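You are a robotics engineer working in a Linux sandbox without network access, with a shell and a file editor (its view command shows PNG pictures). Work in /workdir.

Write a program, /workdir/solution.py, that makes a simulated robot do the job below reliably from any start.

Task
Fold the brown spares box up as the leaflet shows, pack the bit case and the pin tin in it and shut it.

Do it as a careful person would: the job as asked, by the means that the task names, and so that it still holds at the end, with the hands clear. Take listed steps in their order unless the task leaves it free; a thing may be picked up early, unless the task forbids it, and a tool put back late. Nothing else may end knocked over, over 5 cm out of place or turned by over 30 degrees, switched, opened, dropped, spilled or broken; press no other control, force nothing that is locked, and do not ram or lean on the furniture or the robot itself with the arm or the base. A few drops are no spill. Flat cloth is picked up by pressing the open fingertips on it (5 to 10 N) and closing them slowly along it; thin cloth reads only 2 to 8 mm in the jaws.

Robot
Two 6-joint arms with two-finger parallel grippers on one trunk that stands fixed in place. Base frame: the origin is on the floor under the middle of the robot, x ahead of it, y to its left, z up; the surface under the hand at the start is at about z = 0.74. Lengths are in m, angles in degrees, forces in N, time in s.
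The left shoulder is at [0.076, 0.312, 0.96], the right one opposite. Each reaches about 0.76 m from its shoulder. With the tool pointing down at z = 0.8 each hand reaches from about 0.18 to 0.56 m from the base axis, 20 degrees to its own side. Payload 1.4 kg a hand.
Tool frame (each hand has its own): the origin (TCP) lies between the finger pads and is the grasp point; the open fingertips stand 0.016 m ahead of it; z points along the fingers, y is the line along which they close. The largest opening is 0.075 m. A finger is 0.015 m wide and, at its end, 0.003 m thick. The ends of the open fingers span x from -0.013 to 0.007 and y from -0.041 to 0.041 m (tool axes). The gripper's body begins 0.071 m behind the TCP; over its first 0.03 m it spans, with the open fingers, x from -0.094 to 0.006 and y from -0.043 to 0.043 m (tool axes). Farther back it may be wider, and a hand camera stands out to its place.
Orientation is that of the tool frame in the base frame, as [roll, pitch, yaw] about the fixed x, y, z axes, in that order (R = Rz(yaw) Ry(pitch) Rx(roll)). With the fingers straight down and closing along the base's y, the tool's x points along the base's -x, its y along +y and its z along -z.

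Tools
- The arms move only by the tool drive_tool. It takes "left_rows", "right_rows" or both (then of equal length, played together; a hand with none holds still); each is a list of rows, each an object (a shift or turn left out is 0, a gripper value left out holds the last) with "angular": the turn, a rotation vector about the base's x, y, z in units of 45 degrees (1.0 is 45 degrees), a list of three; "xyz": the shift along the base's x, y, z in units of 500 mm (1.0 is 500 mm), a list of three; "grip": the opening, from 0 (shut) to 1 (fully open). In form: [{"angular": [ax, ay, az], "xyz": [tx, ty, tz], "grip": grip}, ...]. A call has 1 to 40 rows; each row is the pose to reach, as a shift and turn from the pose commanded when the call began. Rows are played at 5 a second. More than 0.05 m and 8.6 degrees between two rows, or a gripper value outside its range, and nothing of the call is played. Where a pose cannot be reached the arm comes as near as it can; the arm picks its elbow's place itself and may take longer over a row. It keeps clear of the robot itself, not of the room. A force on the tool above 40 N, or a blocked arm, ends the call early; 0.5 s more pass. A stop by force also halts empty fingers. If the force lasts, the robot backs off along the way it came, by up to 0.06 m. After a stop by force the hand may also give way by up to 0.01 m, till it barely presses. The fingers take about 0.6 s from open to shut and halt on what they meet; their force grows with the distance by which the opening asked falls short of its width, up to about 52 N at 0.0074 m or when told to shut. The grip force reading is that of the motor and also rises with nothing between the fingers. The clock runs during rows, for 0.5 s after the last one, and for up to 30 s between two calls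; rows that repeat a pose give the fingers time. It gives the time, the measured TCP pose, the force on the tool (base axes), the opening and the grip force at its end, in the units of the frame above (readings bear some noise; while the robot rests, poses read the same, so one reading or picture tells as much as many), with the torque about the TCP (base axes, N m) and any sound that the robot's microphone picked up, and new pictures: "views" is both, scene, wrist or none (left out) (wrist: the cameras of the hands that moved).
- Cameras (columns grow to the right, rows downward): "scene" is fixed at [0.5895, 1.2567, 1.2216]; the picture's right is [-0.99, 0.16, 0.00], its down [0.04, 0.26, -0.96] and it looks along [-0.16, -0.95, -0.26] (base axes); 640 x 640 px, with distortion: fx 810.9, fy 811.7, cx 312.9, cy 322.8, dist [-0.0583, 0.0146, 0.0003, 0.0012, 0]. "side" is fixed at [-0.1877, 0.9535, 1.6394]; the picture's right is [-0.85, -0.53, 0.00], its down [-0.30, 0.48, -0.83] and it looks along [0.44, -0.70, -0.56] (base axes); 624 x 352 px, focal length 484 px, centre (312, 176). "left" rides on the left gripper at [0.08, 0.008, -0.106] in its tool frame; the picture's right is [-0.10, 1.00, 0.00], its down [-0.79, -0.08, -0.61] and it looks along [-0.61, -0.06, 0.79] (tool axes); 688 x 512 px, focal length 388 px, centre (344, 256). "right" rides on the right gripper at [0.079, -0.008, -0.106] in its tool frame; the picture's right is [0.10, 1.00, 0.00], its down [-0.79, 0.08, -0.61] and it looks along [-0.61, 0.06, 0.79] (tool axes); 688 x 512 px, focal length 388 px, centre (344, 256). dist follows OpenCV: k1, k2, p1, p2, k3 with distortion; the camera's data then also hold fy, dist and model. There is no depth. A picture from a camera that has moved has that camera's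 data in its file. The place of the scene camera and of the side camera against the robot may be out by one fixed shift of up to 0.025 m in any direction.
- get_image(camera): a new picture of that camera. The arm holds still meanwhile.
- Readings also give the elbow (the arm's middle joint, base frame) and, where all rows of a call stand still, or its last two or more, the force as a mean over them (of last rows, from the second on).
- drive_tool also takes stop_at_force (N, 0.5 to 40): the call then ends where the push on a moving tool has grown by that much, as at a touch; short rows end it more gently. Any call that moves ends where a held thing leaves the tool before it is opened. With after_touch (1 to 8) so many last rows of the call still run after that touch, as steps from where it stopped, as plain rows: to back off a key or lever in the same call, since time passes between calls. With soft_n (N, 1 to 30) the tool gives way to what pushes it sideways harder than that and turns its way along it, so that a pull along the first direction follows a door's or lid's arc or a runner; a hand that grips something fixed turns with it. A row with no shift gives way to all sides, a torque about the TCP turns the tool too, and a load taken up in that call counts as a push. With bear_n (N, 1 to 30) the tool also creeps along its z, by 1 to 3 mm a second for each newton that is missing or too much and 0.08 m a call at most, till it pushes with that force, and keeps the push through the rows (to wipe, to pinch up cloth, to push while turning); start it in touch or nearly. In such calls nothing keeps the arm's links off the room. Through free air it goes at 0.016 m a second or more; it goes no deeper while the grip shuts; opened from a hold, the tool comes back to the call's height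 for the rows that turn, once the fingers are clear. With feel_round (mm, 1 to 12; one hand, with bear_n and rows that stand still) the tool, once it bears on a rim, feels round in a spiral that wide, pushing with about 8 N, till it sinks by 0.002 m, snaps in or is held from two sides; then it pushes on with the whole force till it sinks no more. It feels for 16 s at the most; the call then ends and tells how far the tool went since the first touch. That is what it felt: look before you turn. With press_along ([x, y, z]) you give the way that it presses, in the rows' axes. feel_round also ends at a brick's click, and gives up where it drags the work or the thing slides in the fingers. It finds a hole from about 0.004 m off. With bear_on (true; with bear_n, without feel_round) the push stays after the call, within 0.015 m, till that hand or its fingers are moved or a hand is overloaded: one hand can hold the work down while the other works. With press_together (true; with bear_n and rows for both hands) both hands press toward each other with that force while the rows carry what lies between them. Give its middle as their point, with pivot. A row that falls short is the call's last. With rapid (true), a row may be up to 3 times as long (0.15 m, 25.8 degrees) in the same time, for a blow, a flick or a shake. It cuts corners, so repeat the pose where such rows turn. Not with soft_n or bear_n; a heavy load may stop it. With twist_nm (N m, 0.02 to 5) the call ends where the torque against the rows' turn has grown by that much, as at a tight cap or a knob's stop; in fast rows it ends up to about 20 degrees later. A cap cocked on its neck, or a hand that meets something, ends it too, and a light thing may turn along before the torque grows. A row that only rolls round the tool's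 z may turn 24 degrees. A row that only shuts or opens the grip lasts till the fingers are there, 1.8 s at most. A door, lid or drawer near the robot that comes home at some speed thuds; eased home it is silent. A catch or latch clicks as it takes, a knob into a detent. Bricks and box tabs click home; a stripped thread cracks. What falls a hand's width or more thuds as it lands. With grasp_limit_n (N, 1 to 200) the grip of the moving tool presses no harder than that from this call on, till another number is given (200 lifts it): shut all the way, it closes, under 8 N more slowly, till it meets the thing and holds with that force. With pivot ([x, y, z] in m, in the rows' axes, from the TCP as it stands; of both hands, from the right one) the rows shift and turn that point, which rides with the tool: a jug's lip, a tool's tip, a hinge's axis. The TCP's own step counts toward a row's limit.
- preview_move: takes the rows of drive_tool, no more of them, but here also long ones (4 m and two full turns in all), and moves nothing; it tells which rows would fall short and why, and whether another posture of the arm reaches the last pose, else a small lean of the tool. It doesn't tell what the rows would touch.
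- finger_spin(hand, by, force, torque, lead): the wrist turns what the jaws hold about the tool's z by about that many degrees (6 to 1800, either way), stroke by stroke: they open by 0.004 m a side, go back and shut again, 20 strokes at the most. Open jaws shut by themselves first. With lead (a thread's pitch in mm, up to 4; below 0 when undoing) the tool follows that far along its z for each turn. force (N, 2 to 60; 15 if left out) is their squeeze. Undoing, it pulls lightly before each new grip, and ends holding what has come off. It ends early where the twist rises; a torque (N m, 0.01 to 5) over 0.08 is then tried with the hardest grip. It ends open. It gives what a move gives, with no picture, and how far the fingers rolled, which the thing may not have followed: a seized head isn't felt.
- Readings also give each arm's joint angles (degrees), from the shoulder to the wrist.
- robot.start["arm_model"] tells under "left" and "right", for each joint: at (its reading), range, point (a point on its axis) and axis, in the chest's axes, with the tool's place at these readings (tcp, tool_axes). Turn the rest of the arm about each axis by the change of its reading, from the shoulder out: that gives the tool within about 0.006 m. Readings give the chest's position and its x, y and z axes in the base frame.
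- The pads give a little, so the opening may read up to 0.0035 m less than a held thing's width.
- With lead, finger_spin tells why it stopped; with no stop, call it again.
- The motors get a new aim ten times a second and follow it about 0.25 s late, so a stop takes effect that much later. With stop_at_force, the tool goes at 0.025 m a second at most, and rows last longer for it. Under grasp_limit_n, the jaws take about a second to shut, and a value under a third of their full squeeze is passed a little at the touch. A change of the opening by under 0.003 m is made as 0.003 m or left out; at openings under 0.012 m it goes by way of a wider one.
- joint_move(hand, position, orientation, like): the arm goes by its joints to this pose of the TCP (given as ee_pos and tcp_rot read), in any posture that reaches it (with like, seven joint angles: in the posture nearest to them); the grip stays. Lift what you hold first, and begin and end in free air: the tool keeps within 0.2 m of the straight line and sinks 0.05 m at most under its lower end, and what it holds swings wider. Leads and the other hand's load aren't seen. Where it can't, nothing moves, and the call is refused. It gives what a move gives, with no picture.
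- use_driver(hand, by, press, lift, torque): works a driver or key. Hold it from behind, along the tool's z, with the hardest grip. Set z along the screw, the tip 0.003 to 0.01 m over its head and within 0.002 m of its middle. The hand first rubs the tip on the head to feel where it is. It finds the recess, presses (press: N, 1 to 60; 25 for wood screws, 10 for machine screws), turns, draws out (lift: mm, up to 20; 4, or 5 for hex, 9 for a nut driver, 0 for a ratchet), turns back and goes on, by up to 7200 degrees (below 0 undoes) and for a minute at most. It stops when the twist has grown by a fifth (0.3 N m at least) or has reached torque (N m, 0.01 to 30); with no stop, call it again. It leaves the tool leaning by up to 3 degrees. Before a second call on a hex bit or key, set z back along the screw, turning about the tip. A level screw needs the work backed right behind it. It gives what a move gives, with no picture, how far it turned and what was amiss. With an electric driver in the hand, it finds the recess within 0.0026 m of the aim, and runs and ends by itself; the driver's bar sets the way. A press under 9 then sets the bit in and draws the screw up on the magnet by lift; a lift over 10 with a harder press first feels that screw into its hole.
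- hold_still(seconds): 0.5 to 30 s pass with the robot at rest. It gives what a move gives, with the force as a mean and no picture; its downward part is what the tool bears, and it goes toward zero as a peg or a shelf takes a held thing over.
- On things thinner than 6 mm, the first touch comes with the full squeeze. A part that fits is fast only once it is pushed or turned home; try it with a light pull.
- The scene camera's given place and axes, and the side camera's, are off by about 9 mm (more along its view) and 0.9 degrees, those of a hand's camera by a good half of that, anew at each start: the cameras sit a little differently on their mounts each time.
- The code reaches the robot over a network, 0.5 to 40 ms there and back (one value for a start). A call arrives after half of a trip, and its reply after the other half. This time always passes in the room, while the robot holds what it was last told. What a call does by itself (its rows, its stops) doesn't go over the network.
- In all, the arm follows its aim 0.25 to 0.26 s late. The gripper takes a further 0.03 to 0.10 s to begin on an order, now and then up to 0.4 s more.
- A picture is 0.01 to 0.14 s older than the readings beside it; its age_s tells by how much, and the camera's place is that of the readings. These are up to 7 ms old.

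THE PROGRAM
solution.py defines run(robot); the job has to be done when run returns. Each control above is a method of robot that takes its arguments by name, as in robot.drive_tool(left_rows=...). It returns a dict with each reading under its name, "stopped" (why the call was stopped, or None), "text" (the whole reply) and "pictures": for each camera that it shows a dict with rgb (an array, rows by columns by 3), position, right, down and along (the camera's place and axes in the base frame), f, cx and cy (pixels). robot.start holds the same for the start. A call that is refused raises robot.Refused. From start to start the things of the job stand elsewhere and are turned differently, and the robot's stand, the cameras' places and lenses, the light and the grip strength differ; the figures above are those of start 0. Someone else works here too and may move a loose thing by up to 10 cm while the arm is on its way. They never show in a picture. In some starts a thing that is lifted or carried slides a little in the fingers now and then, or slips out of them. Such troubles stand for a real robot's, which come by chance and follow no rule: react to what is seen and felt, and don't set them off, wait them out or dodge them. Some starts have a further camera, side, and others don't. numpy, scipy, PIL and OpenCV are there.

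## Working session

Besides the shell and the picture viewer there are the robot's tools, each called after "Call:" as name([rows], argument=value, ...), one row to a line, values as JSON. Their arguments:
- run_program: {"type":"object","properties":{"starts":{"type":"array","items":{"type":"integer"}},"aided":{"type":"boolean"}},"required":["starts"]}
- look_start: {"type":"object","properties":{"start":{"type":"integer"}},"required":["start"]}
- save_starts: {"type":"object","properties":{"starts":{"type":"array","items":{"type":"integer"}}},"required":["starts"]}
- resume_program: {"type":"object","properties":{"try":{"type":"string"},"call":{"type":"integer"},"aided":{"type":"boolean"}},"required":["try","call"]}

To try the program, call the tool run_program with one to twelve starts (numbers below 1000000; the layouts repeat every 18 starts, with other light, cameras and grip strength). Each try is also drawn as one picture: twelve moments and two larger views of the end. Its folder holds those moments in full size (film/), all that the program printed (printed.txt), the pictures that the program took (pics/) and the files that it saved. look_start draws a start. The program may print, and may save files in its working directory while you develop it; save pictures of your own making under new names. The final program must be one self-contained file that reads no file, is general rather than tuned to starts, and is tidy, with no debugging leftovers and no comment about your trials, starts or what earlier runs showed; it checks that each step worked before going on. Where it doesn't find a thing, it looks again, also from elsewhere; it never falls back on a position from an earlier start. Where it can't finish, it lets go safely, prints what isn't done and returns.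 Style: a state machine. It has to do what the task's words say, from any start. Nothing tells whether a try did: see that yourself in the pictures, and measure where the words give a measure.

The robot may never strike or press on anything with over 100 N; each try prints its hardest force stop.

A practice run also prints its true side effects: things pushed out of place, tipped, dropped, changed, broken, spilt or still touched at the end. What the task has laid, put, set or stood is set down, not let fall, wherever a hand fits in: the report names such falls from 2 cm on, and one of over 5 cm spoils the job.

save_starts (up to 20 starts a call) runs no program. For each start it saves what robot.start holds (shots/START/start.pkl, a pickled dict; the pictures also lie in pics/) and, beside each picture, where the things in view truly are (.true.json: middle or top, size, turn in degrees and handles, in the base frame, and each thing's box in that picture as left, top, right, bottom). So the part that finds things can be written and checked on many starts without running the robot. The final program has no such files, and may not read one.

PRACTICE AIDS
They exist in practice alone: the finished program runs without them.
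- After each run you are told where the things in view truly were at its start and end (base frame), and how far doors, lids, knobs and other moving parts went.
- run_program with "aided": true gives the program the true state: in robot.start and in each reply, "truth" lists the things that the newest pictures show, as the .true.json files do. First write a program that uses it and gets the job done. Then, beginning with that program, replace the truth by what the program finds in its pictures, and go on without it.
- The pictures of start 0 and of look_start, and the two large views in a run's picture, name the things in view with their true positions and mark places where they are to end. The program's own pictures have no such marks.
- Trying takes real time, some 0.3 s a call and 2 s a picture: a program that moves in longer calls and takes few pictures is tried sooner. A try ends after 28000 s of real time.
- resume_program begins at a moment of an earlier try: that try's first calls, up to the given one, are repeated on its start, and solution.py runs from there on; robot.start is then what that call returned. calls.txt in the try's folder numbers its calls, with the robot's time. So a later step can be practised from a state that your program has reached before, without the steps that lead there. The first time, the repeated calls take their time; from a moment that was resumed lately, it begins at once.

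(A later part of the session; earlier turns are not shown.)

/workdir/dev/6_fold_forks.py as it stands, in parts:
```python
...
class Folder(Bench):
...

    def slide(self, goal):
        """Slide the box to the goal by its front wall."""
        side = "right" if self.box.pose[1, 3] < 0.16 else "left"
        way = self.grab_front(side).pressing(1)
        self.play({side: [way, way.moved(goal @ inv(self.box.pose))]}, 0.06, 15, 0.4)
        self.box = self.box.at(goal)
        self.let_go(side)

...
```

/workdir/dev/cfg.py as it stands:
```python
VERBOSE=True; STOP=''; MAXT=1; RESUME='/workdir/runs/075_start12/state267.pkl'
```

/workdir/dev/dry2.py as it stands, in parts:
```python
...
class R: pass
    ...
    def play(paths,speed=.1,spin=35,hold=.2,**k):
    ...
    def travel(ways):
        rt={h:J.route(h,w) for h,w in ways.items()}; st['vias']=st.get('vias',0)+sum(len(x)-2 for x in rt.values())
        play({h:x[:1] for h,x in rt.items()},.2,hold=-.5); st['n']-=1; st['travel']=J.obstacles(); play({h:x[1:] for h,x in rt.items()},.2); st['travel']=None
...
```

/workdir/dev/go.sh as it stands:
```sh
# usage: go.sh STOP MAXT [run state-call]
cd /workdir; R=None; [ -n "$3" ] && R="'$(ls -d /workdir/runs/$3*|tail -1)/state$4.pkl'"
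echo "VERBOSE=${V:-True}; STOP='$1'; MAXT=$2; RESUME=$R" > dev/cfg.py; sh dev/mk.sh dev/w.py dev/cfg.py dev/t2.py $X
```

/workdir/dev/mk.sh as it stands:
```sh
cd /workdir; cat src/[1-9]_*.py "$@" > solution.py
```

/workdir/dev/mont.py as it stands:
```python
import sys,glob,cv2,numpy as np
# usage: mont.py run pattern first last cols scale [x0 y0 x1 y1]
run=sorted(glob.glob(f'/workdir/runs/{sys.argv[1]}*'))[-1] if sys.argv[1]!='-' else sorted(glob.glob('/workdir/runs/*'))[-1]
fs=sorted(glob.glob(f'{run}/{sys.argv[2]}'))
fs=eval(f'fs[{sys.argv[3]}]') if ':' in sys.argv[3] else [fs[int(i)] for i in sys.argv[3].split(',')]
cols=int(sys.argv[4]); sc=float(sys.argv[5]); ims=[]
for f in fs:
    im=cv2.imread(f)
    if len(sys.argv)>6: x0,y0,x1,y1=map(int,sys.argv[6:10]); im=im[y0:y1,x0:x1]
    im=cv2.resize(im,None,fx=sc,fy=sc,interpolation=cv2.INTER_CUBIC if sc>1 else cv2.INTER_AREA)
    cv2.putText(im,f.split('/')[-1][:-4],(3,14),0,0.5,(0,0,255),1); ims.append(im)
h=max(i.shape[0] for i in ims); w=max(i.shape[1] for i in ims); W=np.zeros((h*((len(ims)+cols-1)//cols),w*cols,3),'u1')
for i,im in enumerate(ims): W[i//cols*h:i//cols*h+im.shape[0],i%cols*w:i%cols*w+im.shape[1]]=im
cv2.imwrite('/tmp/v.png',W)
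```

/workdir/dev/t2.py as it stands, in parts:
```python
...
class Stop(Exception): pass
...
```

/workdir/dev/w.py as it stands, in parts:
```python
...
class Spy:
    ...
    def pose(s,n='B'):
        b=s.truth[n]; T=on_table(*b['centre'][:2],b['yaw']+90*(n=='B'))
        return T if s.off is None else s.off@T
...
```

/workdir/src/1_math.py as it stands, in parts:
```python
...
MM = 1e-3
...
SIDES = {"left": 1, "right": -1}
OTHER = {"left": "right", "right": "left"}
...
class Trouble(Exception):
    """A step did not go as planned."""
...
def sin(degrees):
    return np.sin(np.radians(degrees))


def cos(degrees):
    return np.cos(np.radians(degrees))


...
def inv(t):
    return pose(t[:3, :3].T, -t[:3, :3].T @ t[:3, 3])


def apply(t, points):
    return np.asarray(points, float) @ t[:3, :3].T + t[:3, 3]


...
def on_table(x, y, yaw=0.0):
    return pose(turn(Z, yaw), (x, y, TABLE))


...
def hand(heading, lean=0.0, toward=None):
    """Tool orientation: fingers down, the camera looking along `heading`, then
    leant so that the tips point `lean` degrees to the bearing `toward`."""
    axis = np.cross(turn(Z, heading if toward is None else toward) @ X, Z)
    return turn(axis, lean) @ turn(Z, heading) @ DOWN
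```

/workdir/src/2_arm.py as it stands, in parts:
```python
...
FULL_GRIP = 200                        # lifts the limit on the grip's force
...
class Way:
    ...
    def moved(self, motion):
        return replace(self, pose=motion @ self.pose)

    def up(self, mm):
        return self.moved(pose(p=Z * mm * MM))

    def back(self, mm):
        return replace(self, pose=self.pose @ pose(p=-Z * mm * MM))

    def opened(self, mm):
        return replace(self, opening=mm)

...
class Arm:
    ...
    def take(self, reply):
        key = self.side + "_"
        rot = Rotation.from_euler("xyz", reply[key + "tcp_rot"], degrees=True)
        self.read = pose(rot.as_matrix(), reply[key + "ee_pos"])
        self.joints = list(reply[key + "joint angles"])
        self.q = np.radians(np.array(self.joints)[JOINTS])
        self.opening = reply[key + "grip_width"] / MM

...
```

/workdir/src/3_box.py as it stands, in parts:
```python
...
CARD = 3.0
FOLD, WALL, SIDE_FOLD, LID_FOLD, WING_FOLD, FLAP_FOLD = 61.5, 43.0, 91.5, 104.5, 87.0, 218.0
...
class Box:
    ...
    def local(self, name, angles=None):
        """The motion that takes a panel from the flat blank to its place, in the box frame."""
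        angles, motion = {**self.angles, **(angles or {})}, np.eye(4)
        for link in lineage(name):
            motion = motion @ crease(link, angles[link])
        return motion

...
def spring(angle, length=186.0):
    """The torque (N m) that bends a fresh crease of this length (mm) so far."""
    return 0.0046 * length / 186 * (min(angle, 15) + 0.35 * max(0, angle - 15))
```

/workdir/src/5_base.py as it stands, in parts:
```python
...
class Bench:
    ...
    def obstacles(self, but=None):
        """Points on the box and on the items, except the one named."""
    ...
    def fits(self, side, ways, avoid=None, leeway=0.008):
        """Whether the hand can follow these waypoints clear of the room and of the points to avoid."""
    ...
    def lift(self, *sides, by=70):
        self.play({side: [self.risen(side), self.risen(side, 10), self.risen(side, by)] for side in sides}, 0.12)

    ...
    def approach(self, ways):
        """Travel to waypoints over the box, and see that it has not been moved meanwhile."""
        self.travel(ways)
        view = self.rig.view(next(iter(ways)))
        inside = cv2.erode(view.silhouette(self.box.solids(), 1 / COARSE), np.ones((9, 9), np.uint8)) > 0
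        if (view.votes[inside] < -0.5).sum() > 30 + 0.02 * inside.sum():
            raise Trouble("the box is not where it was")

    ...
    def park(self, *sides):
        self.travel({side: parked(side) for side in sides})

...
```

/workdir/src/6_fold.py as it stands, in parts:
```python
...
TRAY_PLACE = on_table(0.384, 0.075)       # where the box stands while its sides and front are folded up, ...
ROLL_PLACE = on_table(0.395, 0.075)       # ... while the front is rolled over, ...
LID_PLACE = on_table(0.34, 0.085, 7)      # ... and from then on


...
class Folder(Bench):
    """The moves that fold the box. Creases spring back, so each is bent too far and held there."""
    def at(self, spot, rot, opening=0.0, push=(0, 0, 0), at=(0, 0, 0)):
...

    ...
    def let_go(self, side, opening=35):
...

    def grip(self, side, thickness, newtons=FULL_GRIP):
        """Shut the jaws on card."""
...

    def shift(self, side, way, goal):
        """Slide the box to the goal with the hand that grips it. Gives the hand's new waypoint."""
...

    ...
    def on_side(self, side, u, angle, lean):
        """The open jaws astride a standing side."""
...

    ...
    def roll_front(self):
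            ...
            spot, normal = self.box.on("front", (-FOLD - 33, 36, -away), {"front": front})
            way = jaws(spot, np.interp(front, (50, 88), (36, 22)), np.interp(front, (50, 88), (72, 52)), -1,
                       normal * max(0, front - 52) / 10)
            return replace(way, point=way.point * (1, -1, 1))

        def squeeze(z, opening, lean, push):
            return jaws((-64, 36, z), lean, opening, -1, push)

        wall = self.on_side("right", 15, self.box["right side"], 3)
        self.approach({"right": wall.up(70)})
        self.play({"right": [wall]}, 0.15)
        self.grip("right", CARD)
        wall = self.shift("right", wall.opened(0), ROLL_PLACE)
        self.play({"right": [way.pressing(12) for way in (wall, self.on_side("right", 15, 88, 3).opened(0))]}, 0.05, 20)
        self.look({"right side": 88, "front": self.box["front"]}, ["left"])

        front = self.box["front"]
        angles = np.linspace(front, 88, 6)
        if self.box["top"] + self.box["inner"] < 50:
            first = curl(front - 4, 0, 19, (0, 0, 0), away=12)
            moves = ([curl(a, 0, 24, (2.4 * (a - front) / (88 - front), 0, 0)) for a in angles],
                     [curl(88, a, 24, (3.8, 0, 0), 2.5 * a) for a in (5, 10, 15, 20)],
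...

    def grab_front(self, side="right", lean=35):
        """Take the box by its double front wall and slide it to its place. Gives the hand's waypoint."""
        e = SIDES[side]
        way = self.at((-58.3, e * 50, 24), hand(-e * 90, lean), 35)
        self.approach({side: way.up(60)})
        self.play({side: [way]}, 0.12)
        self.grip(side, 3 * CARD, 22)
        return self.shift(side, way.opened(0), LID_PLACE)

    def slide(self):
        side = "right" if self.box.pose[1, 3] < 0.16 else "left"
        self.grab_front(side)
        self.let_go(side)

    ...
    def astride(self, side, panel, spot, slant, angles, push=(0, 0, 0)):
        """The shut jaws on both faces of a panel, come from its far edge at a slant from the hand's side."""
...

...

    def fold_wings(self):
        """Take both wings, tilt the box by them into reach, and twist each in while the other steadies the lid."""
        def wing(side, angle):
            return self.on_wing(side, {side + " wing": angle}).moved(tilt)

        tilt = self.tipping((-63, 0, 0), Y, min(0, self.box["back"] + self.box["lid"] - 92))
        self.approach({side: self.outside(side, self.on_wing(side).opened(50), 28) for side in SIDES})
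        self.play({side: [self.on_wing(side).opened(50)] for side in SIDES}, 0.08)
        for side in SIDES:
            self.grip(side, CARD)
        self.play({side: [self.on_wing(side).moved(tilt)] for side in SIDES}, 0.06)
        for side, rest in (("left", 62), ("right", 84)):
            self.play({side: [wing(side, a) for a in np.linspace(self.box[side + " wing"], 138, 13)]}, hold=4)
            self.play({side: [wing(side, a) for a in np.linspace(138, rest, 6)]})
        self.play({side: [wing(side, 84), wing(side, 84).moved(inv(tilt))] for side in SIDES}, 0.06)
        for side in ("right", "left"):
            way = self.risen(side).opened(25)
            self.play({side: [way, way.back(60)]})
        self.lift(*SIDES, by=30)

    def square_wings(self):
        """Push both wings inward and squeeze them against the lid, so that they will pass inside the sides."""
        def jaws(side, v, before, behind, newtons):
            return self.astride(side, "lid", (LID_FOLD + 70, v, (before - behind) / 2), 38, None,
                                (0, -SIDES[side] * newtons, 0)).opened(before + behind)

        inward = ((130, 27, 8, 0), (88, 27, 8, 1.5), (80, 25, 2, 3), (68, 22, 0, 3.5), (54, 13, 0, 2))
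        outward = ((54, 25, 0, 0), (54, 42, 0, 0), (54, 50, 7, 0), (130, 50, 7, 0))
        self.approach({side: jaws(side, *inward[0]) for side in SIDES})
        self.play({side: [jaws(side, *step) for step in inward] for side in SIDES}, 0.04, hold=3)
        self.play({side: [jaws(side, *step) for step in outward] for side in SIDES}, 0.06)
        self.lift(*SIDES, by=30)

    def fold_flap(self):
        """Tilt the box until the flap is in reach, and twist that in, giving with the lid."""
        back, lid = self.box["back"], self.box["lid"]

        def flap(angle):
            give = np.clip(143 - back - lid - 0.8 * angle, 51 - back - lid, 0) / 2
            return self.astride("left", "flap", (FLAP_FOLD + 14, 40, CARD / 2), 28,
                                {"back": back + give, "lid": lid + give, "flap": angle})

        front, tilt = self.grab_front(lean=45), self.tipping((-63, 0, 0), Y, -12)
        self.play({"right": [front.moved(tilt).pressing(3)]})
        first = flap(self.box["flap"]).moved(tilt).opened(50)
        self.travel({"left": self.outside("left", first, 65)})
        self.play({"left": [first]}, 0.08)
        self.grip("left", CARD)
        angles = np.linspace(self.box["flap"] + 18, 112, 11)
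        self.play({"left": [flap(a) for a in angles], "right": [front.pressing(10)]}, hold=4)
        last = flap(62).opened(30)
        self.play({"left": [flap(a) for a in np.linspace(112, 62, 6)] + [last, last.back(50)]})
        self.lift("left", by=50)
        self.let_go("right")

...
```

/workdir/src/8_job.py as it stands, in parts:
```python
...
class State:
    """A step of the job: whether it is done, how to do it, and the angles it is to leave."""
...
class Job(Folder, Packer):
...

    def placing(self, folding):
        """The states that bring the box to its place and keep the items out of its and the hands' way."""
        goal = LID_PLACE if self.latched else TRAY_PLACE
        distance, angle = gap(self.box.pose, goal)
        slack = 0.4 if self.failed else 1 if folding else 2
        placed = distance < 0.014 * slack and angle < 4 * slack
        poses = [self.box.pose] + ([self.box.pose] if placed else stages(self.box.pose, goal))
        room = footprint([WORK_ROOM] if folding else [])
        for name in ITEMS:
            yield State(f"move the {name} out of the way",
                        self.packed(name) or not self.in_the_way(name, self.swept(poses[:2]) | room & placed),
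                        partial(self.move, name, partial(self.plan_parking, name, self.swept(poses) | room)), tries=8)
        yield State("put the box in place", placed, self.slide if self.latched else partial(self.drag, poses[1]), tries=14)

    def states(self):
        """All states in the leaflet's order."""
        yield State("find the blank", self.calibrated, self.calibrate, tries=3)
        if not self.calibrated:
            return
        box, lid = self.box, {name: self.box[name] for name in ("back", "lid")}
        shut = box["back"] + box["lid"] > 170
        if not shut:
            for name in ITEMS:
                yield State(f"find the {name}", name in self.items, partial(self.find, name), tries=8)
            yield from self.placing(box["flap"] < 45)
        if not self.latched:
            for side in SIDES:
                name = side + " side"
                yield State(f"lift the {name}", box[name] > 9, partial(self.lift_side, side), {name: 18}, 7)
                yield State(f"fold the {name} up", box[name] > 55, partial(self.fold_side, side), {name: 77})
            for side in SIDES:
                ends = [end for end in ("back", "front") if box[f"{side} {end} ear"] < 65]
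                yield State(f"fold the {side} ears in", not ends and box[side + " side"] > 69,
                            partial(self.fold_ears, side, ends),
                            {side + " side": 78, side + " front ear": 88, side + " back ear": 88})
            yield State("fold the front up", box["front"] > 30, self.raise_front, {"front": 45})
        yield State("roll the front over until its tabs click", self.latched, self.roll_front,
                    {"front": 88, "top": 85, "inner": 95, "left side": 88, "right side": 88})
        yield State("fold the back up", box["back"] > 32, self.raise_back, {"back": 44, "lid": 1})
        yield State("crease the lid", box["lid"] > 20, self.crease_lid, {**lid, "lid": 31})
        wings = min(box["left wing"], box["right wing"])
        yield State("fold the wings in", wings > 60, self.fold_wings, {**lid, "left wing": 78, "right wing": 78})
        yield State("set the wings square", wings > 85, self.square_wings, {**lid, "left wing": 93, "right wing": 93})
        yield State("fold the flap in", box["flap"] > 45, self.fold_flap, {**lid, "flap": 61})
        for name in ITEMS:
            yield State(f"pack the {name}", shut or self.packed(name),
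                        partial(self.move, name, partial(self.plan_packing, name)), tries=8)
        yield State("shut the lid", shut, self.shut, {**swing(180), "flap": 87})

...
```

```bash
cd /workdir; python3 - <<'E'
import re
p='src/6_fold.py'; s=open(p).read()
s=s.replace('''LID_PLACE = on_table(0.34, 0.085, 7)      # ... and from then on
''','''WING_PLACE = on_table(0.34, 0.13, 7)      # ... while the wings are squeezed, ...
LID_PLACE = on_table(0.34, 0.085, 7)      # ... and for all else
''')
s=s.replace('''    def grab_front(self, side="right", lean=35):
        """Take the box by its double front wall and slide it to its place. Gives the hand's waypoint."""''','''    def grab_front(self, side="right", lean=35, goal=LID_PLACE):
        """Take the box by its double front wall and slide it to the goal. Gives the hand's waypoint."""''')
s=s.replace("return self.shift(side, way.opened(0), LID_PLACE)","return self.shift(side, way.opened(0), goal)")
s=s.replace('''    def slide(self):
        side = "right" if self.box.pose[1, 3] < 0.16 else "left"
        self.grab_front(side)''','''    def slide(self, goal):
        side = "right" if self.box.pose[1, 3] < 0.16 else "left"
        self.grab_front(side, goal=goal)''')
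s=s.replace('''        self.play({side: [wing(side, 84), wing(side, 84).moved(inv(tilt))] for side in SIDES}, 0.06)
''','''        down = WING_PLACE @ inv(tilt @ self.box.pose)
        self.play({side: [wing(side, 84), wing(side, 84).moved(down)] for side in SIDES}, 0.06)
        self.box = self.box.at(WING_PLACE)
''')
a=s.index('    def square_wings'); b=s.index('    def fold_flap')
s=s[:a]+'''    def square_wings(self):
        """Push both wings inward and squeeze them against the lid, so that they will pass inside the sides."""
        def jaws(side, v, before, behind, newtons):
            return self.astride(side, "lid", (LID_FOLD + 76, v, (before - behind) / 2), 60, None,
                                (0, -SIDES[side] * newtons, 0)).opened(before + behind)

        inward = ((112, 26, 9, 0), (88, 26, 9, 1), (80, 26, 3, 2.5), (70, 22, 0, 3), (61, 14, 0, 2))
        outward = ((61, 25, 0, 0), (61, 42, 0, 0), (61, 50, 7, 0), (112, 50, 7, 0))
        self.approach({side: jaws(side, *inward[0]) for side in SIDES})
        self.play({side: [jaws(side, *step) for step in inward] for side in SIDES}, 0.04)
        self.play({side: [jaws(side, 61, 6, 0, 0).opened(0)] for side in SIDES}, hold=3, grasp_limit_n=10)
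        self.play({side: [jaws(side, *step) for step in outward] for side in SIDES}, 0.06, grasp_limit_n=FULL_GRIP)
        self.lift(*SIDES, by=30)

'''+s[b:]
open(p,'w').write(s)
p='src/8_job.py'; s=open(p).read()
s=s.replace('''    def placing(self, folding):
        """The states that bring the box to its place and keep the items out of its and the hands' way."""
        goal = LID_PLACE if self.latched else TRAY_PLACE
''','''    def placing(self, goal, folding):
        """The states that bring the box to the goal and keep the items out of its and the hands' way."""
''')
s=s.replace('''        yield State("put the box in place", placed, self.slide if self.latched else partial(self.drag, poses[1]), tries=14)''','''        yield State("put the box in place", placed,
                    partial(self.slide, goal) if self.latched else partial(self.drag, poses[1]), tries=14)''')
s=s.replace('''        shut = box["back"] + box["lid"] > 170
''','''        shut, folding = box["back"] + box["lid"] > 170, box["flap"] < 45
        wings = min(box["left wing"], box["right wing"])
''')
s=s.replace('''            yield from self.placing(box["flap"] < 45)''','''            goal = TRAY_PLACE if not self.latched else WING_PLACE if wings > 60 and folding else LID_PLACE
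            yield from self.placing(goal, folding)''')
s=s.replace('''        wings = min(box["left wing"], box["right wing"])
        yield State("fold the wings in"''','''        yield State("fold the wings in"''')
s=s.replace('''yield State("fold the flap in", box["flap"] > 45,''','''yield State("fold the flap in", not folding,''')
open(p,'w').write(s)
E
python3 dev/dry2.py v 12 | cut -c1-160 | tail -12; V=True sh dev/go.sh '' 2 075 267
```

```text
12  roll the front over unti  air=29#7 deck=7#8 gap=26#21 vias 0 t318 cpu0.3
12  put the box in place   vias 0 t330 cpu0.1
12  fold the back up   vias 0 t362 cpu0.3
12  crease the lid  air=22#15 deck=12#5 vias 0 t391 cpu0.2
12 !! fold the wings in  air=21#1 easel=10#1 vias 2 t439 cpu0.4
12  set the wings square  air=11#1 easel=26#6 lm=8#6 vias 0 t454 cpu0.2
12  fold the flap in  lm=4#9 z=28#5 vias 0 t486 cpu0.2
12 !! pack the bit case carry right [ 350. -110.] -147 deck=17#3 easel=10#3 vias 0 t501 cpu0.3
12  pack the bit case carry right [344.3  50.3] -173  vias 0 t516 cpu0.3
12  pack the pin tin carry left [335.5 121.7] 7 deck=21#3 vias 4 t537 cpu0.4
12  shut the lid  air=22#1 deck=8#6 gap=30#12 vias 1 t574 cpu0.4
[[204.0, 217.0], [175.0, 224.0], [-101.0, 203.0], [-123.0, 79.0], [-97.0, -133.0], [-10.0, -174.0], [89.0, -151.0], [107.0, -118.0], [204.0, 182.0]]
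```

Call:
resume_program(try="075_start12", call=267, aided=true)

```text
start 12: the program ran to its end; ended at 675 s after 86 calls; force stops 0; side effects: none; picture: runs/081_start12/film.png
truly, at the start (base frame, m): brown spares box middle [0.295, 0.058, 0.741], turned -96.0 degrees; bit case middle [0.466, -0.145, 0.749], turned 157.0 degrees; brown spares box inside top [0.297, 0.058, 0.743], turned -96.0 degrees; pin tin middle [0.35, 0.321, 0.749], turned 86.0 degrees; box leaflet middle [0.427, -0.424, 0.873], turned -83.0 degrees; brown spares box left side middle [0.307, 0.17, 0.741], turned to 0.0 degrees (shut 90.0, open 0.0); brown spares box left back ear middle [0.389, 0.162, 0.741], turned to 0.0 degrees (shut 90.0, open 0.0); brown spares box left front ear middle [0.222, 0.179, 0.741], turned to -0.0 degrees (shut 90.0, open 0.0); brown spares box left lid wing middle [0.469, 0.143, 0.741], turned to 0.0 degrees (shut 90.0, open 0.0); brown spares box back wall middle [0.378, 0.049, 0.741], turned to -0.0 degrees (shut 90.0, open 0.0); brown spares box front wall middle [0.212, 0.066, 0.741], turned to -0.0 degrees (shut 90.0, open 0.0); brown spares box lid middle [0.456, 0.041, 0.741], turned to -0.0 degrees (shut 90.0, open 0.0); brown spares box wall top middle [0.188, 0.069, 0.741], turned to -0.0 degrees (shut 90.0, open 0.0); brown spares box inner wall middle [0.163, 0.072, 0.741], turned to 0.0 degrees (shut 90.0, open 0.0); brown spares box lid flap middle [0.529, 0.034, 0.741], turned to 0.0 degrees (shut 90.0, open 0.0); brown spares box right side middle [0.284, -0.055, 0.741], turned to 0.0 degrees (shut 90.0, open 0.0)
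truly, at the end (base frame, m): brown spares box middle [0.345, 0.115, 0.741], turned -77.0 degrees; bit case middle [0.466, -0.145, 0.749], turned 157.0 degrees; brown spares box inside top [0.346, 0.116, 0.743], turned -77.0 degrees; pin tin middle [0.341, 0.376, 0.749], turned 15.0 degrees; brown spares box right front ear middle [0.301, 0.034, 0.768], turned to 83.5 degrees (shut 90.0, open 0.0); brown spares box inner wall middle [0.27, 0.098, 0.788], turned to 62.9 degrees (shut 90.0, open 0.0); brown spares box wall top middle [0.253, 0.093, 0.773], turned to 44.2 degrees (shut 90.0, open 0.0); brown spares box front wall middle [0.269, 0.097, 0.756], turned to 40.8 degrees (shut 90.0, open 0.0); brown spares box right side middle [0.367, 0.022, 0.763], turned to 78.7 degrees (shut 90.0, open 0.0); brown spares box left front ear middle [0.269, 0.169, 0.768], turned to 82.6 degrees (shut 90.0, open 0.0); brown spares box right back ear middle [0.418, 0.059, 0.767], turned to 90.8 degrees (shut 90.0, open 0.0); brown spares box left lid wing middle [0.42, 0.227, 0.831], turned to 73.3 degrees (shut 90.0, open 0.0); brown spares box lid flap middle [0.478, 0.147, 0.893], turned to -4.8 degrees (shut 90.0, open 0.0); brown spares box right lid wing middle [0.461, 0.05, 0.83], turned to 78.4 degrees (shut 90.0, open 0.0); brown spares box back wall middle [0.421, 0.133, 0.756], turned to 40.5 degrees (shut 90.0, open 0.0); brown spares box lid middle [0.454, 0.141, 0.823], turned to 31.1 degrees (shut 90.0, open 0.0)
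truly, parts that move: brown spares box left side turns from 90 (shut) to 0 (open) degrees: 0 at the start, 0 to 88.5 on the way, 77.4 at the end; brown spares box left back ear turns from 90 (shut) to 0 (open) degrees: 0 at the start, 0 to 90 on the way, 89.6 at the end; brown spares box left front ear turns from 90 (shut) to 0 (open) degrees: -0 at the start, -0 to 109.1 on the way, 82.6 at the end; brown spares box left lid wing turns from 90 (shut) to 0 (open) degrees: 0 at the start, 0 to 78 on the way, 73.3 at the end; brown spares box back wall turns from 90 (shut) to 0 (open) degrees: -0 at the start, -0 to 47.3 on the way, 40.5 at the end; brown spares box front wall turns from 90 (shut) to 0 (open) degrees: -0 at the start, -0 to 90 on the way, 40.8 at the end; brown spares box lid turns from 90 (shut) to 0 (open) degrees: -0 at the start, -0 to 35.6 on the way, 31.1 at the end; brown spares box wall top turns from 90 (shut) to 0 (open) degrees: -0 at the start, -0 to 77.1 on the way, 44.2 at the end
calls 353 real 181 troubles 2   #353 r [-51.  -53.9 110.9] F[ 1  1 -1] w16.0/0 fw=41 iw=63 wt=44 box[46 31 4]
```

```bash
cd /workdir; cat $(ls -d runs/*|tail -1)/log.txt | cut -c1-170
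```

```text
== #267 t=542 real=0 bc [ 455.8 -153.1] err[ 2.4 -1.5] -2 pt [345.6 370.2] err[-1.4  1.6] -0
put the box in place
  #268 r [-57.3 -50.1  84.8] F[0 0 1] w35.1/0 l=33 box[-2 -1 1]
  #270 r [-57.6 -49.6  25.8] F[0 1 0] w35.1/0  box[-2 -1 1]
  #271 r [-59.  -49.3  25.1] F[-1  0  1] w8.6/35 iw=104 box[-2 0 1]
  #272 r [-37.7  -6.9  25.2] F[-1 -1  0] w8.6/35 wt=77 box[19 43 2]
  #273 r [-57.3 -48.4  24.9] F[0 0 0] w34.7/0  box[1 -0 0]
  #274 r [-58.6 -49.4  93.1] F[ 0 -1 -1] w34.7/0  box[1 -0 0]
   refine 321 0.88
  #277 t=556 saw [343.1 131.2] 6.9 box[-2 -1 0]  
== #277 t=556 real=19 bc [ 455.8 -153.1] err[ 2.4 -1.5] -2 pt [345.6 370.2] err[-1.4  1.6] -0
set the wings square
  #278 l [107.8 113.  104.8] F[-2 -2 -1] w35.5/0 r [ 110.3 -112.1  106.5] F[-1  0  1] w34.7/0  box[-2 -1 0]
  #280 l [108.9  54.5 106.8] F[-3 -1  0] w14.4/0 r [108.6 -51.5 110.7] F[-1 -1  1] w14.0/0 bw=47 l=34 box[-19 19 4]
  #281 l [111.4  58.3 103.7] F[ 0 -1  0] w0.0/6 r [112.8 -59.3 104.9] F[1 1 0] w0.0/8  box[-19 19 4]
  #282 l [ 95.6 113.5 108.2] F[-2  0  0] w56.6/0 r [  94.9 -113.1  107.3] F[5 0 0] w56.9/0  box[-37 19 3]
  #283 l [ 95.7 113.6 136.5] F[0 0 0] w56.6/0 r [  95.9 -112.6  137.8] F[1 0 0] w56.9/0  box[-37 19 3]
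   refine 283 0.95
  #286 t=572 saw [304.7 145.6] 9.9 box[-1 -0 0] back=50/47 lid=31/36 lw=77/78 rw=80/78 
== #286 t=572 real=38 bc [ 455.8 -153.1] err[ 2.4 -1.5] -2 pt [345.6 370.2] err[-1.4  1.6] -0
put the box in place
  #287 r [-59.  -51.3  82.8] F[ 0 -1  0] w35.5/0  box[-1 -0 0]
  #289 r [-57.5 -49.2  25.5] F[1 0 0] w35.5/0  box[-1 -0 0]
  #290 r [-58.5 -49.3  24. ] F[0 0 2] w9.0/36  box[-1 -0 0]
  #291 r [-28.3 -69.4  23.8] F[0 0 2] w9.0/35  box[31 -21 -3]
  #292 r [-56.9 -49.3  25.5] F[-1  0  0] w34.7/0 wt=75 box[-1 0 0]
  #293 r [-56.9 -50.2  95.2] F[ 1  0 -1] w34.7/0  box[-1 0 0]
   refine 305 0.84
  #296 t=586 saw [340.8 130.1] 6.1 box[-2 0 1]  
== #296 t=586 real=56 bc [ 456.  -150.4] err[ 3.4 -4. ] -3 pt [345.6 370.2] err[-1.4  1.6] -0
set the wings square
  #297 l [ 93.2 114.2 110.7] F[ 0 -2  0] w35.1/0 r [  97.4 -112.5  113.1] F[1 0 0] w34.7/0  box[-2 0 1]
  #299 l [ 95.7  54.4 115.2] F[0 0 0] w14.0/0 r [ 94.2 -52.3 117.2] F[-1 -1  0] w13.7/0  box[-34 5 1]
  #300 l [ 97.9  58.4 112.6] F[0 0 0] w0.0/11 r [101.2 -60.3 112.6] F[ 0 -1  0] w0.0/15  box[-34 5 1]
  #301 l [ 81.  113.5 112.7] F[-2  0  0] w56.6/0 r [  82.  -111.7  111. ] F[1 0 0] w56.6/0  box[-47 2 -1]
  #302 l [ 81.5 114.1 142.2] F[1 0 0] w56.6/0 r [  81.  -111.9  142. ] F[-1  0 -1] w56.6/0  box[-47 2 -1]
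   refine 277 0.82
  #305 t=602 saw [293.9 127.2] 5.2 box[-0 0 0] back=62/47 lid=19/36 lw=107/78 rw=39/78 
== #305 t=602 real=79 bc [ 456.  -150.4] err[ 3.4 -4. ] -3 pt [345.6 370.2] err[-1.4  1.6] -0
put the box in place
  #306 r [-57.5 -49.3  83. ] F[1 1 0] w34.7/0  box[-0 0 0]
  #308 r [-57.8 -49.9  24.9] F[ 1 -1  1] w34.7/0  box[-0 0 0]
  #309 r [-59.2 -49.1  24.5] F[0 0 0] w9.0/19 iw=105 box[-1 0 0]
  #310 r [-15.3 -98.4  24.9] F[0 0 0] w9.0/19  box[39 -45 2]
  #311 r [-57.6 -49.9  26. ] F[0 0 0] w34.7/0  box[-2 0 0]
  #312 r [-58.5 -50.4  93.8] F[0 0 0] w34.7/0  box[-2 0 0]
   refine 228 0.86
  #315 t=617 saw [339.6  84.6] 6.7 box[-1 1 1]  
== #315 t=617 real=99 bc [ 455.9 -152.1] err[ 2.7 -2.5] -2 pt [345.6 370.2] err[-1.4  1.6] -0
crease the lid
  #316 r [-55.8 -48.6  85.8] F[1 0 1] w35.1/0  box[-1 1 1]
  #318 r [-57.3 -49.7  24.4] F[0 1 0] w35.1/0  box[-1 1 1]
  #319 r [-58.3 -49.3  23.1] F[0 0 0] w9.0/34  box[-1 1 1]
  #320 r [-57.5 -50.1  23.5] F[-1 -1  0] w9.0/33  box[-1 1 1]
  #321 r [-63.  -50.5  21.9] F[-2 -1  4] w9.0/33  box[-4 2 1] t23
  #322 l [ 28.  118.1 160.6] F[-1  0 -1] w51.5/0 bw=44 llw=69 box[-3 1 1] t23
  #323 l [ 27.7  80.4 161.2] F[-1  0  0] w51.5/0  box[-3 1 1] t23
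  #324 l [ 27.1  80.  160.6] F[0 0 0] w0.0/42 bw=43 llw=73 l=32 box[-3 1 1] t23
  trouble: the left hand has missed the card
  #326 l [ 27.3  80.3 160.7] F[-1  0 -1] w16.0/0  box[-3 1 1] t23
  #329 r [-62.3 -48.8  23.4] F[ 0  0 -2] w25.0/0 bw=38 wt=73 box[-10 1 0]
  #330 r [-73.6 -69.1  90.7] F[-1  0 -1] w25.0/0 l=31 box[-10 1 0]
   refine 228 0.91
  #333 t=646 saw [332.1  85.8] 7.5 box[-2 -0 -0] back=59/38 lid=1/31 
== #333 t=646 real=144 bc [ 458.  -150.7] err[ 1.4 -4.6] -1 pt [345.6 370.2] err[-1.4  1.6] -0
put the box in place
  #334 r [-57.9 -49.2  84.5] F[1 0 0] w34.7/0  box[-2 -0 -0]
  #336 r [-60.4 -49.   23.8] F[-1 -2  2] w34.7/0  box[-2 -0 -0]
  #337 r [-60.8 -48.8  23.4] F[0 0 0] w9.0/20 iw=107 box[-3 -0 -0]
  #338 r [-52.6 -51.4  23.4] F[-1 -1  0] w9.0/21  box[4 -0 1]
  #339 r [-55.9 -48.   25.1] F[1 0 1] w35.5/0 fw=86 iw=83 wt=61 box[-7 1 -1]
  #340 r [-57.4 -49.6  93.3] F[0 0 0] w34.7/0 fw=61 iw=65 ls=82 rfe=85 rs=82 wt=44 box[-12 -1 0] t20
  #341 fw=52 iw=63 ls=78 rs=79 box[-16 -2 0]
   refine 140 0.91
  #343 t=660 saw [301.7  71.5] 7.0 box[23 7 0]  lfe=83
== #343 t=660 real=163 bc [ 457.7 -151.2] err[ 1.5 -4. ] -2 pt [345.6 370.2] err[-1.4  1.6] -0
put the box in place
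  #344 r [-59.  -50.4  83. ] F[0 0 0] w35.5/0  box[23 7 0]
  #346 r [-35.6 -29.4  52.4] F[-1 -2 10] w35.5/0 bw=41 fw=71 lfe=109 ls=82 rfe=105 rs=83 wt=46 box[34 27 -1]
  #347 r [-47.4 -29.5  46.5] F[-2 -1  7] w0.0/30 fw=47 iw=68 lfe=85 ls=88 rfe=85 rs=88 wt=54 box[34 28 0] t11
  trouble: the right hand has missed the card
  #352 r [-51.9 -29.6  44.4] F[ 0 -1  0] w16.0/0 fw=37 iw=65 lfe=83 ls=77 rfe=84 rs=79 wt=46 box[46 31 4]
  #353 r [-51.  -53.9 110.9] F[ 1  1 -1] w16.0/0 fw=41 iw=63 wt=44 box[46 31 4]
```

```bash
cd /workdir; cat > dev/x.py <<'E'
def square_wings(self):
    def jaws(side, v, before, behind, newtons):
        return self.astride(side, "lid", (LID_FOLD + 76, v, (before - behind) / 2), 60, None,
                            (0, -SIDES[side] * newtons, 0)).opened(before + behind)
    self.approach({side: jaws(side, 112, 26, 9, 0) for side in SIDES})
    for v in (104,100,97,94,91,88,85,82,78):
        self.play({side: [jaws(side, v,26,9,0)] for side in SIDES}, 0.04)
        if v in (104,94,85):
            for c in ('left','right'): self.rig.robot.get_image(camera=c)
    raise Stop()
Folder.square_wings=square_wings
E
X=dev/x.py V=True sh dev/go.sh '' 2 075 267
```

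```text
(no output)
```

Call:
resume_program(try="075_start12", call=267, aided=true)

```text
start 12: the program ran to its end; ended at 567 s after 27 calls; force stops 0; side effects: spares lid is still touched; spares left dust is still touched; picture: runs/082_start12/film.png
truly, at the start (base frame, m): brown spares box middle [0.295, 0.058, 0.741], turned -96.0 degrees; bit case middle [0.466, -0.145, 0.749], turned 157.0 degrees; brown spares box inside top [0.297, 0.058, 0.743], turned -96.0 degrees; pin tin middle [0.35, 0.321, 0.749], turned 86.0 degrees; box leaflet middle [0.427, -0.424, 0.873], turned -83.0 degrees; brown spares box left side middle [0.307, 0.17, 0.741], turned to 0.0 degrees (shut 90.0, open 0.0); brown spares box left back ear middle [0.389, 0.162, 0.741], turned to 0.0 degrees (shut 90.0, open 0.0); brown spares box left front ear middle [0.222, 0.179, 0.741], turned to -0.0 degrees (shut 90.0, open 0.0); brown spares box left lid wing middle [0.469, 0.143, 0.741], turned to 0.0 degrees (shut 90.0, open 0.0); brown spares box back wall middle [0.378, 0.049, 0.741], turned to -0.0 degrees (shut 90.0, open 0.0); brown spares box front wall middle [0.212, 0.066, 0.741], turned to -0.0 degrees (shut 90.0, open 0.0); brown spares box lid middle [0.456, 0.041, 0.741], turned to -0.0 degrees (shut 90.0, open 0.0); brown spares box wall top middle [0.188, 0.069, 0.741], turned to -0.0 degrees (shut 90.0, open 0.0); brown spares box inner wall middle [0.163, 0.072, 0.741], turned to 0.0 degrees (shut 90.0, open 0.0); brown spares box lid flap middle [0.529, 0.034, 0.741], turned to 0.0 degrees (shut 90.0, open 0.0); brown spares box right side middle [0.284, -0.055, 0.741], turned to 0.0 degrees (shut 90.0, open 0.0)
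truly, at the end (base frame, m): brown spares box middle [0.329, 0.129, 0.741], turned -83.0 degrees; bit case middle [0.466, -0.145, 0.749], turned 157.0 degrees; brown spares box inside top [0.331, 0.129, 0.743], turned -83.0 degrees; pin tin middle [0.341, 0.376, 0.749], turned 15.0 degrees; brown spares box left lid wing middle [0.402, 0.228, 0.834], turned to 77.9 degrees (shut 90.0, open 0.0); brown spares box right lid wing middle [0.423, 0.049, 0.834], turned to 78.5 degrees (shut 90.0, open 0.0); brown spares box lid middle [0.427, 0.14, 0.829], turned to 34.1 degrees (shut 90.0, open 0.0); brown spares box lid flap middle [0.439, 0.141, 0.902], turned to -5.5 degrees (shut 90.0, open 0.0); brown spares box right back ear middle [0.394, 0.068, 0.764], turned to 91.1 degrees (shut 90.0, open 0.0); brown spares box left back ear middle [0.379, 0.202, 0.764], turned to 89.9 degrees (shut 90.0, open 0.0); brown spares box back wall middle [0.405, 0.137, 0.757], turned to 47.5 degrees (shut 90.0, open 0.0); brown spares box left side middle [0.318, 0.22, 0.763], turned to 88.5 degrees (shut 90.0, open 0.0); brown spares box right side middle [0.339, 0.037, 0.763], turned to 88.5 degrees (shut 90.0, open 0.0); brown spares box wall top middle [0.271, 0.122, 0.785], turned to 75.9 degrees (shut 90.0, open 0.0); brown spares box inner wall middle [0.274, 0.122, 0.765], turned to 102.8 degrees (shut 90.0, open 0.0); brown spares box front wall middle [0.267, 0.121, 0.763], turned to 89.5 degrees (shut 90.0, open 0.0)
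truly, parts that move: brown spares box left side turns from 90 (shut) to 0 (open) degrees: 0 at the start, 0 to 88.5 on the way, 88.5 at the end; brown spares box left back ear turns from 90 (shut) to 0 (open) degrees: 0 at the start, 0 to 90 on the way, 89.9 at the end; brown spares box left front ear turns from 90 (shut) to 0 (open) degrees: -0 at the start, -0 to -0 on the way, -0 at the end; brown spares box left lid wing turns from 90 (shut) to 0 (open) degrees: 0 at the start, 0 to 78 on the way, 77.9 at the end; brown spares box back wall turns from 90 (shut) to 0 (open) degrees: -0 at the start, -0 to 48.6 on the way, 47.5 at the end; brown spares box front wall turns from 90 (shut) to 0 (open) degrees: -0 at the start, -0 to 89.7 on the way, 89.5 at the end; brown spares box lid turns from 90 (shut) to 0 (open) degrees: -0 at the start, -0 to 34.1 on the way, 34.1 at the end; brown spares box wall top turns from 90 (shut) to 0 (open) degrees: -0 at the start, -0 to 77.1 on the way, 75.9 at the end
calls 294 real 38 troubles 0   #294 l [107.3  78.7 101.6] F[1 0 0] w35.5/0 r [111.7 -78.3 105.6] F[ 3  0 -1] w34.7/0  box[-16 -5 -1]
```

```bash
cd /workdir; cat $(ls -d runs/*|tail -1)/log.txt | cut -c1-170 | tail -12;  python3 dev/mont.py - 'pics/*t.png' -6: 2 0.9
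```

```text
== #277 t=556 real=17 bc [ 455.8 -153.1] err[ 2.4 -1.5] -2 pt [345.6 370.2] err[-1.4  1.6] -0
set the wings square
  #278 l [107.4 113.4 104.6] F[ 0 -1 -1] w35.5/0 r [ 109.9 -112.6  105.5] F[-2  0  1] w34.7/0  box[-2 -0 1]
  #280 l [106.8 104.2 101.6] F[0 1 0] w35.5/0 r [ 109.7 -103.1  106.1] F[-1 -1  1] w34.7/0  box[-2 -0 1]
  #283 l [107.3  99.7 102.6] F[ 1  0 -1] w35.5/0 r [109.2 -98.4 106.6] F[0 0 1] w34.7/0  box[-2 -0 1]
  #284 l [106.6  97.2 102. ] F[1 0 0] w35.5/0 r [109.2 -96.3 107. ] F[0 0 1] w34.7/0  box[-2 1 1]
  #285 l [107.3  94.8 101.8] F[1 1 0] w35.5/0 r [109.1 -93.9 106.9] F[0 0 1] w34.7/0 bw=45 box[-3 1 1]
  #288 l [107.1  92.9 101.5] F[2 1 0] w35.5/0 r [109.2 -90.8 106.7] F[ 0 -1  0] w34.7/0 bw=48 box[-8 2 1]
  #289 l [106.5  90.  101.9] F[ 0  1 -1] w35.5/0 r [109.1 -88.3 106.5] F[-1 -2  0] w34.7/0  box[-12 2 1]
  #290 l [108.3  89.6 101. ] F[1 2 0] w35.5/0 r [110.5 -88.4 104.4] F[-1 -2  1] w34.7/0  box[-12 2 -0]
  #293 l [109.6  89.  101.5] F[ 1  4 -1] w35.5/0 r [111.6 -88.8 103.2] F[ 0 -2  0] w34.7/0  box[-12 2 -0]
  #294 l [107.3  78.7 101.6] F[1 0 0] w35.5/0 r [111.7 -78.3 105.6] F[ 3  0 -1] w34.7/0  box[-16 -5 -1]
```

View /tmp/v.png

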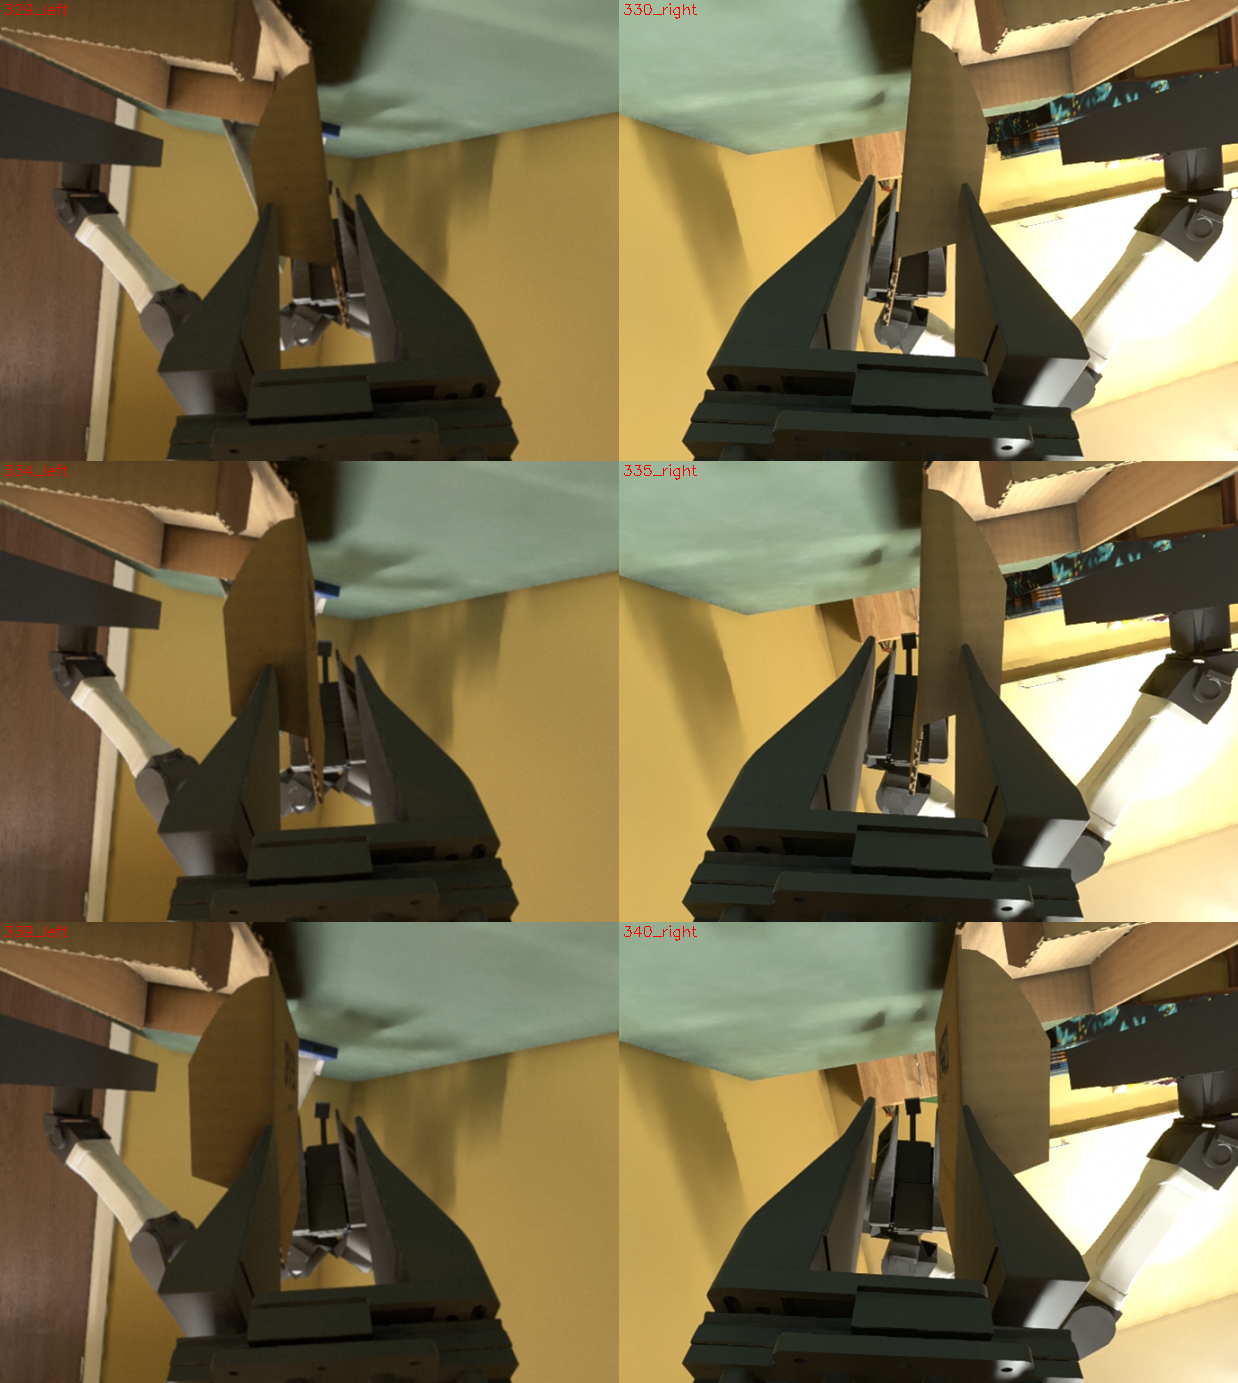

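```bash
cd /workdir; cp src/6_fold.py dev/6_fold_twist.py; python3 - <<'E'
p='src/6_fold.py'; s=open(p).read()
s=s.replace('''WING_PLACE = on_table(0.34, 0.13, 7)      # ... while the wings are squeezed, ...
LID_PLACE = on_table(0.34, 0.085, 7)      # ... and for all else
''','''LID_PLACE = on_table(0.34, 0.085, 7)      # ... and from then on
''')
s=s.replace('''    def grab_front(self, side="right", lean=35, goal=LID_PLACE):
        """Take the box by its double front wall and slide it to the goal. Gives the hand's waypoint."""
        e = SIDES[side]
        way = self.at((-58.3, e * 50, 24), hand(-e * 90, lean), 35)
        self.approach({side: way.up(60)})
        self.play({side: [way]}, 0.12)
        self.grip(side, 3 * CARD, 22)
        return self.shift(side, way.opened(0), goal)

    def slide(self, goal):
        side = "right" if self.box.pose[1, 3] < 0.16 else "left"
        self.grab_front(side, goal=goal)
        self.let_go(side)
''','''    def take(self, side, way, thickness, newtons, goal):
        """Come down on a wall, grip it and slide the box to the goal. Gives the hand's waypoint."""
        self.approach({side: way.up(65)})
        self.play({side: [way]}, 0.12)
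        self.grip(side, thickness, newtons)
        return self.shift(side, way.opened(0), goal)

    def grab_front(self, lean=35):
        return self.take("right", self.at((-58.3, -50, 24), hand(90, lean), 35), 3 * CARD, 16, LID_PLACE)

    def slide(self):
        """Take the box to its place by a side, which spares the front's tabs."""
        motion, avoid = LID_PLACE @ inv(self.box.pose), self.obstacles()
        for u, lean, side in product((-10, 20, -30), (5, 17, -7, 30), SIDES):
            way = self.on_side(side, u, 89, lean).up(7)
            ways = [way.up(65), way, way.moved(motion), way.moved(motion).up(65)]
            if self.fits(side, ways) and self.fits(side, [way.up(65), way.up(35)], avoid):
                self.park(OTHER[side])
                self.take(side, way, CARD, FULL_GRIP, LID_PLACE)
                return self.let_go(side, 30)
        raise Trouble("the box is out of reach")
''')
s=s.replace('''        self.approach({"right": wall.up(70)})
        self.play({"right": [wall]}, 0.15)
        self.grip("right", CARD)
        wall = self.shift("right", wall.opened(0), ROLL_PLACE)
''','''        wall = self.take("right", wall, CARD, FULL_GRIP, ROLL_PLACE)
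''').replace('''        wall = self.on_side("right", 15, self.box["right side"], 3)
        wall = self.take("right", wall, CARD,''','''        wall = self.take("right", self.on_side("right", 15, self.box["right side"], 3), CARD,''')
a=s.index('    def fold_wings'); b=s.index('    def fold_flap')
s=s[:a]+'''    def fold_wing(self, side):
        """Hold the lid with the other hand, push the wing round with a fingertip and squeeze it against the lid."""
        e, other, home = SIDES[side], OTHER[side], self.box.pose

        def jaws(v, before, behind, push=(0, 0, 0), out=76):
            """One finger so far before the lid's outside, and the other so far behind it."""
            return self.astride(side, "lid", (LID_FOLD + out, v, (before - behind) / 2), 60, None,
                                self.box.local("lid")[:3, :3] @ push).opened(before + behind)

        def arc(angle):
            radius = np.interp(angle, (30, 80), (22, 26))
            push = spring(angle, 100) / (radius * MM) * np.array((0, -e * sin(angle), max(0, cos(angle))))
            return jaws(WING_FOLD + 4 + radius * cos(angle), radius * sin(angle) - 3 * cos(angle),
                        np.interp(angle, (95, 115), (8, 0)), push)

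        def against(way):
            return replace(hold, push=-way.push, point=apply(inv(hold.pose) @ way.pose, way.point))

        hold = self.astride(other, "lid", (FLAP_FOLD - 14, 42, CARD / 2), 52)
        self.park(side)
        self.approach({other: hold.opened(50).back(70)})
        self.play({other: [hold.opened(50)]}, 0.08)
        self.grip(other, CARD)
        hold = self.shift(other, hold, home @ pose(p=Y * 0.025 * (1 - e)))
        self.travel({side: jaws(113, -16, 16, out=130)})
        self.play({side: [jaws(113, -16, 16), jaws(113, -5, 10)]}, 0.08, hold=0)
        inward = [arc(angle) for angle in range(10, 141, 10)] + [jaws(62, 12, 0, (0, -3 * e, 0))]
        self.play({side: inward, other: [against(way) for way in inward]}, 0.04, hold=3)
        outward = [jaws(62, 25, 0), jaws(62, 42, 0), jaws(62, 50, 7), jaws(113, 50, 7, out=100)]
        self.play({side: outward + [outward[-1].up(50)], other: [hold]}, 0.08)
        way = self.shift(other, hold, home).opened(30)
        self.play({other: [way, way.back(70)]})

'''+s[b:]
open(p,'w').write(s)
p='src/8_job.py'; s=open(p).read()
s=s.replace('''    def placing(self, goal, folding):
        """The states that bring the box to the goal and keep the items out of its and the hands' way."""
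''','''    def placing(self, folding):
        """The states that bring the box to its place and keep the items out of its and the hands' way."""
        goal = LID_PLACE if self.latched else TRAY_PLACE
''')
s=s.replace("partial(self.slide, goal) if self.latched","self.slide if self.latched")
s=s.replace('''        wings = min(box["left wing"], box["right wing"])
''','')
s=s.replace('''            goal = TRAY_PLACE if not self.latched else WING_PLACE if wings > 60 and folding else LID_PLACE
            yield from self.placing(goal, folding)''','''            yield from self.placing(folding)''')
a=s.index('        yield State("fold the wings in"'); b=s.index('        yield State("fold the flap in"')
s=s[:a]+'''        for side in SIDES:
            name = side + " wing"
            yield State(f"fold the {name} in", box[name] > 70, partial(self.fold_wing, side), {**lid, name: 89})
'''+s[b:]
open(p,'w').write(s)
E
grep -n "def take" src/*; python3 dev/dry2.py v 12 | cut -c1-160 | tail -12
```

```text
src/2_arm.py:81:    def take(self, reply):
src/6_fold.py:278:    def take(self, side, way, thickness, newtons, goal):
12  move the pin tin out of  carry left [350. 370.] 14  vias 4 t43 cpu0.4
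12  lift the left side   vias 0 t63 cpu0.2
12  fold the left side up   vias 0 t87 cpu0.2
12  lift the right side   vias 0 t107 cpu0.2
12  fold the right side up  easel=17#2 vias 0 t132 cpu0.2
12  fold the left ears in  deck=4#12 vias 0 t184 cpu0.3
12  fold the right ears in  deck=4#12 easel=27#10 vias 0 t236 cpu0.3
12  fold the front up  deck=10#2 lm=6#12 z=26#12 vias 0 t274 cpu0.2
12  roll the front over unti  air=29#7 deck=7#8 gap=26#21 vias 0 t318 cpu0.2
12  put the box in place   vias 4 t341 cpu0.3
12  fold the back up   vias 0 t373 cpu0.2
12  crease the lid  air=22#15 deck=12#5 vias 0 t402 cpu0.2Traceback (most recent call last):
  File "/workdir/dev/dry2.py", line 65, in <module>
    z=dry(int(s),sys.argv[1]=='v')
  File "/workdir/dev/dry2.py", line 57, in dry
    try: state.action(); look(state.angles)
         ~~~~~~~~~~~~^^
  File "<string>", line 1292, in fold_wing
TypeError: Folder.astride() missing 1 required positional argument: 'angles'
```

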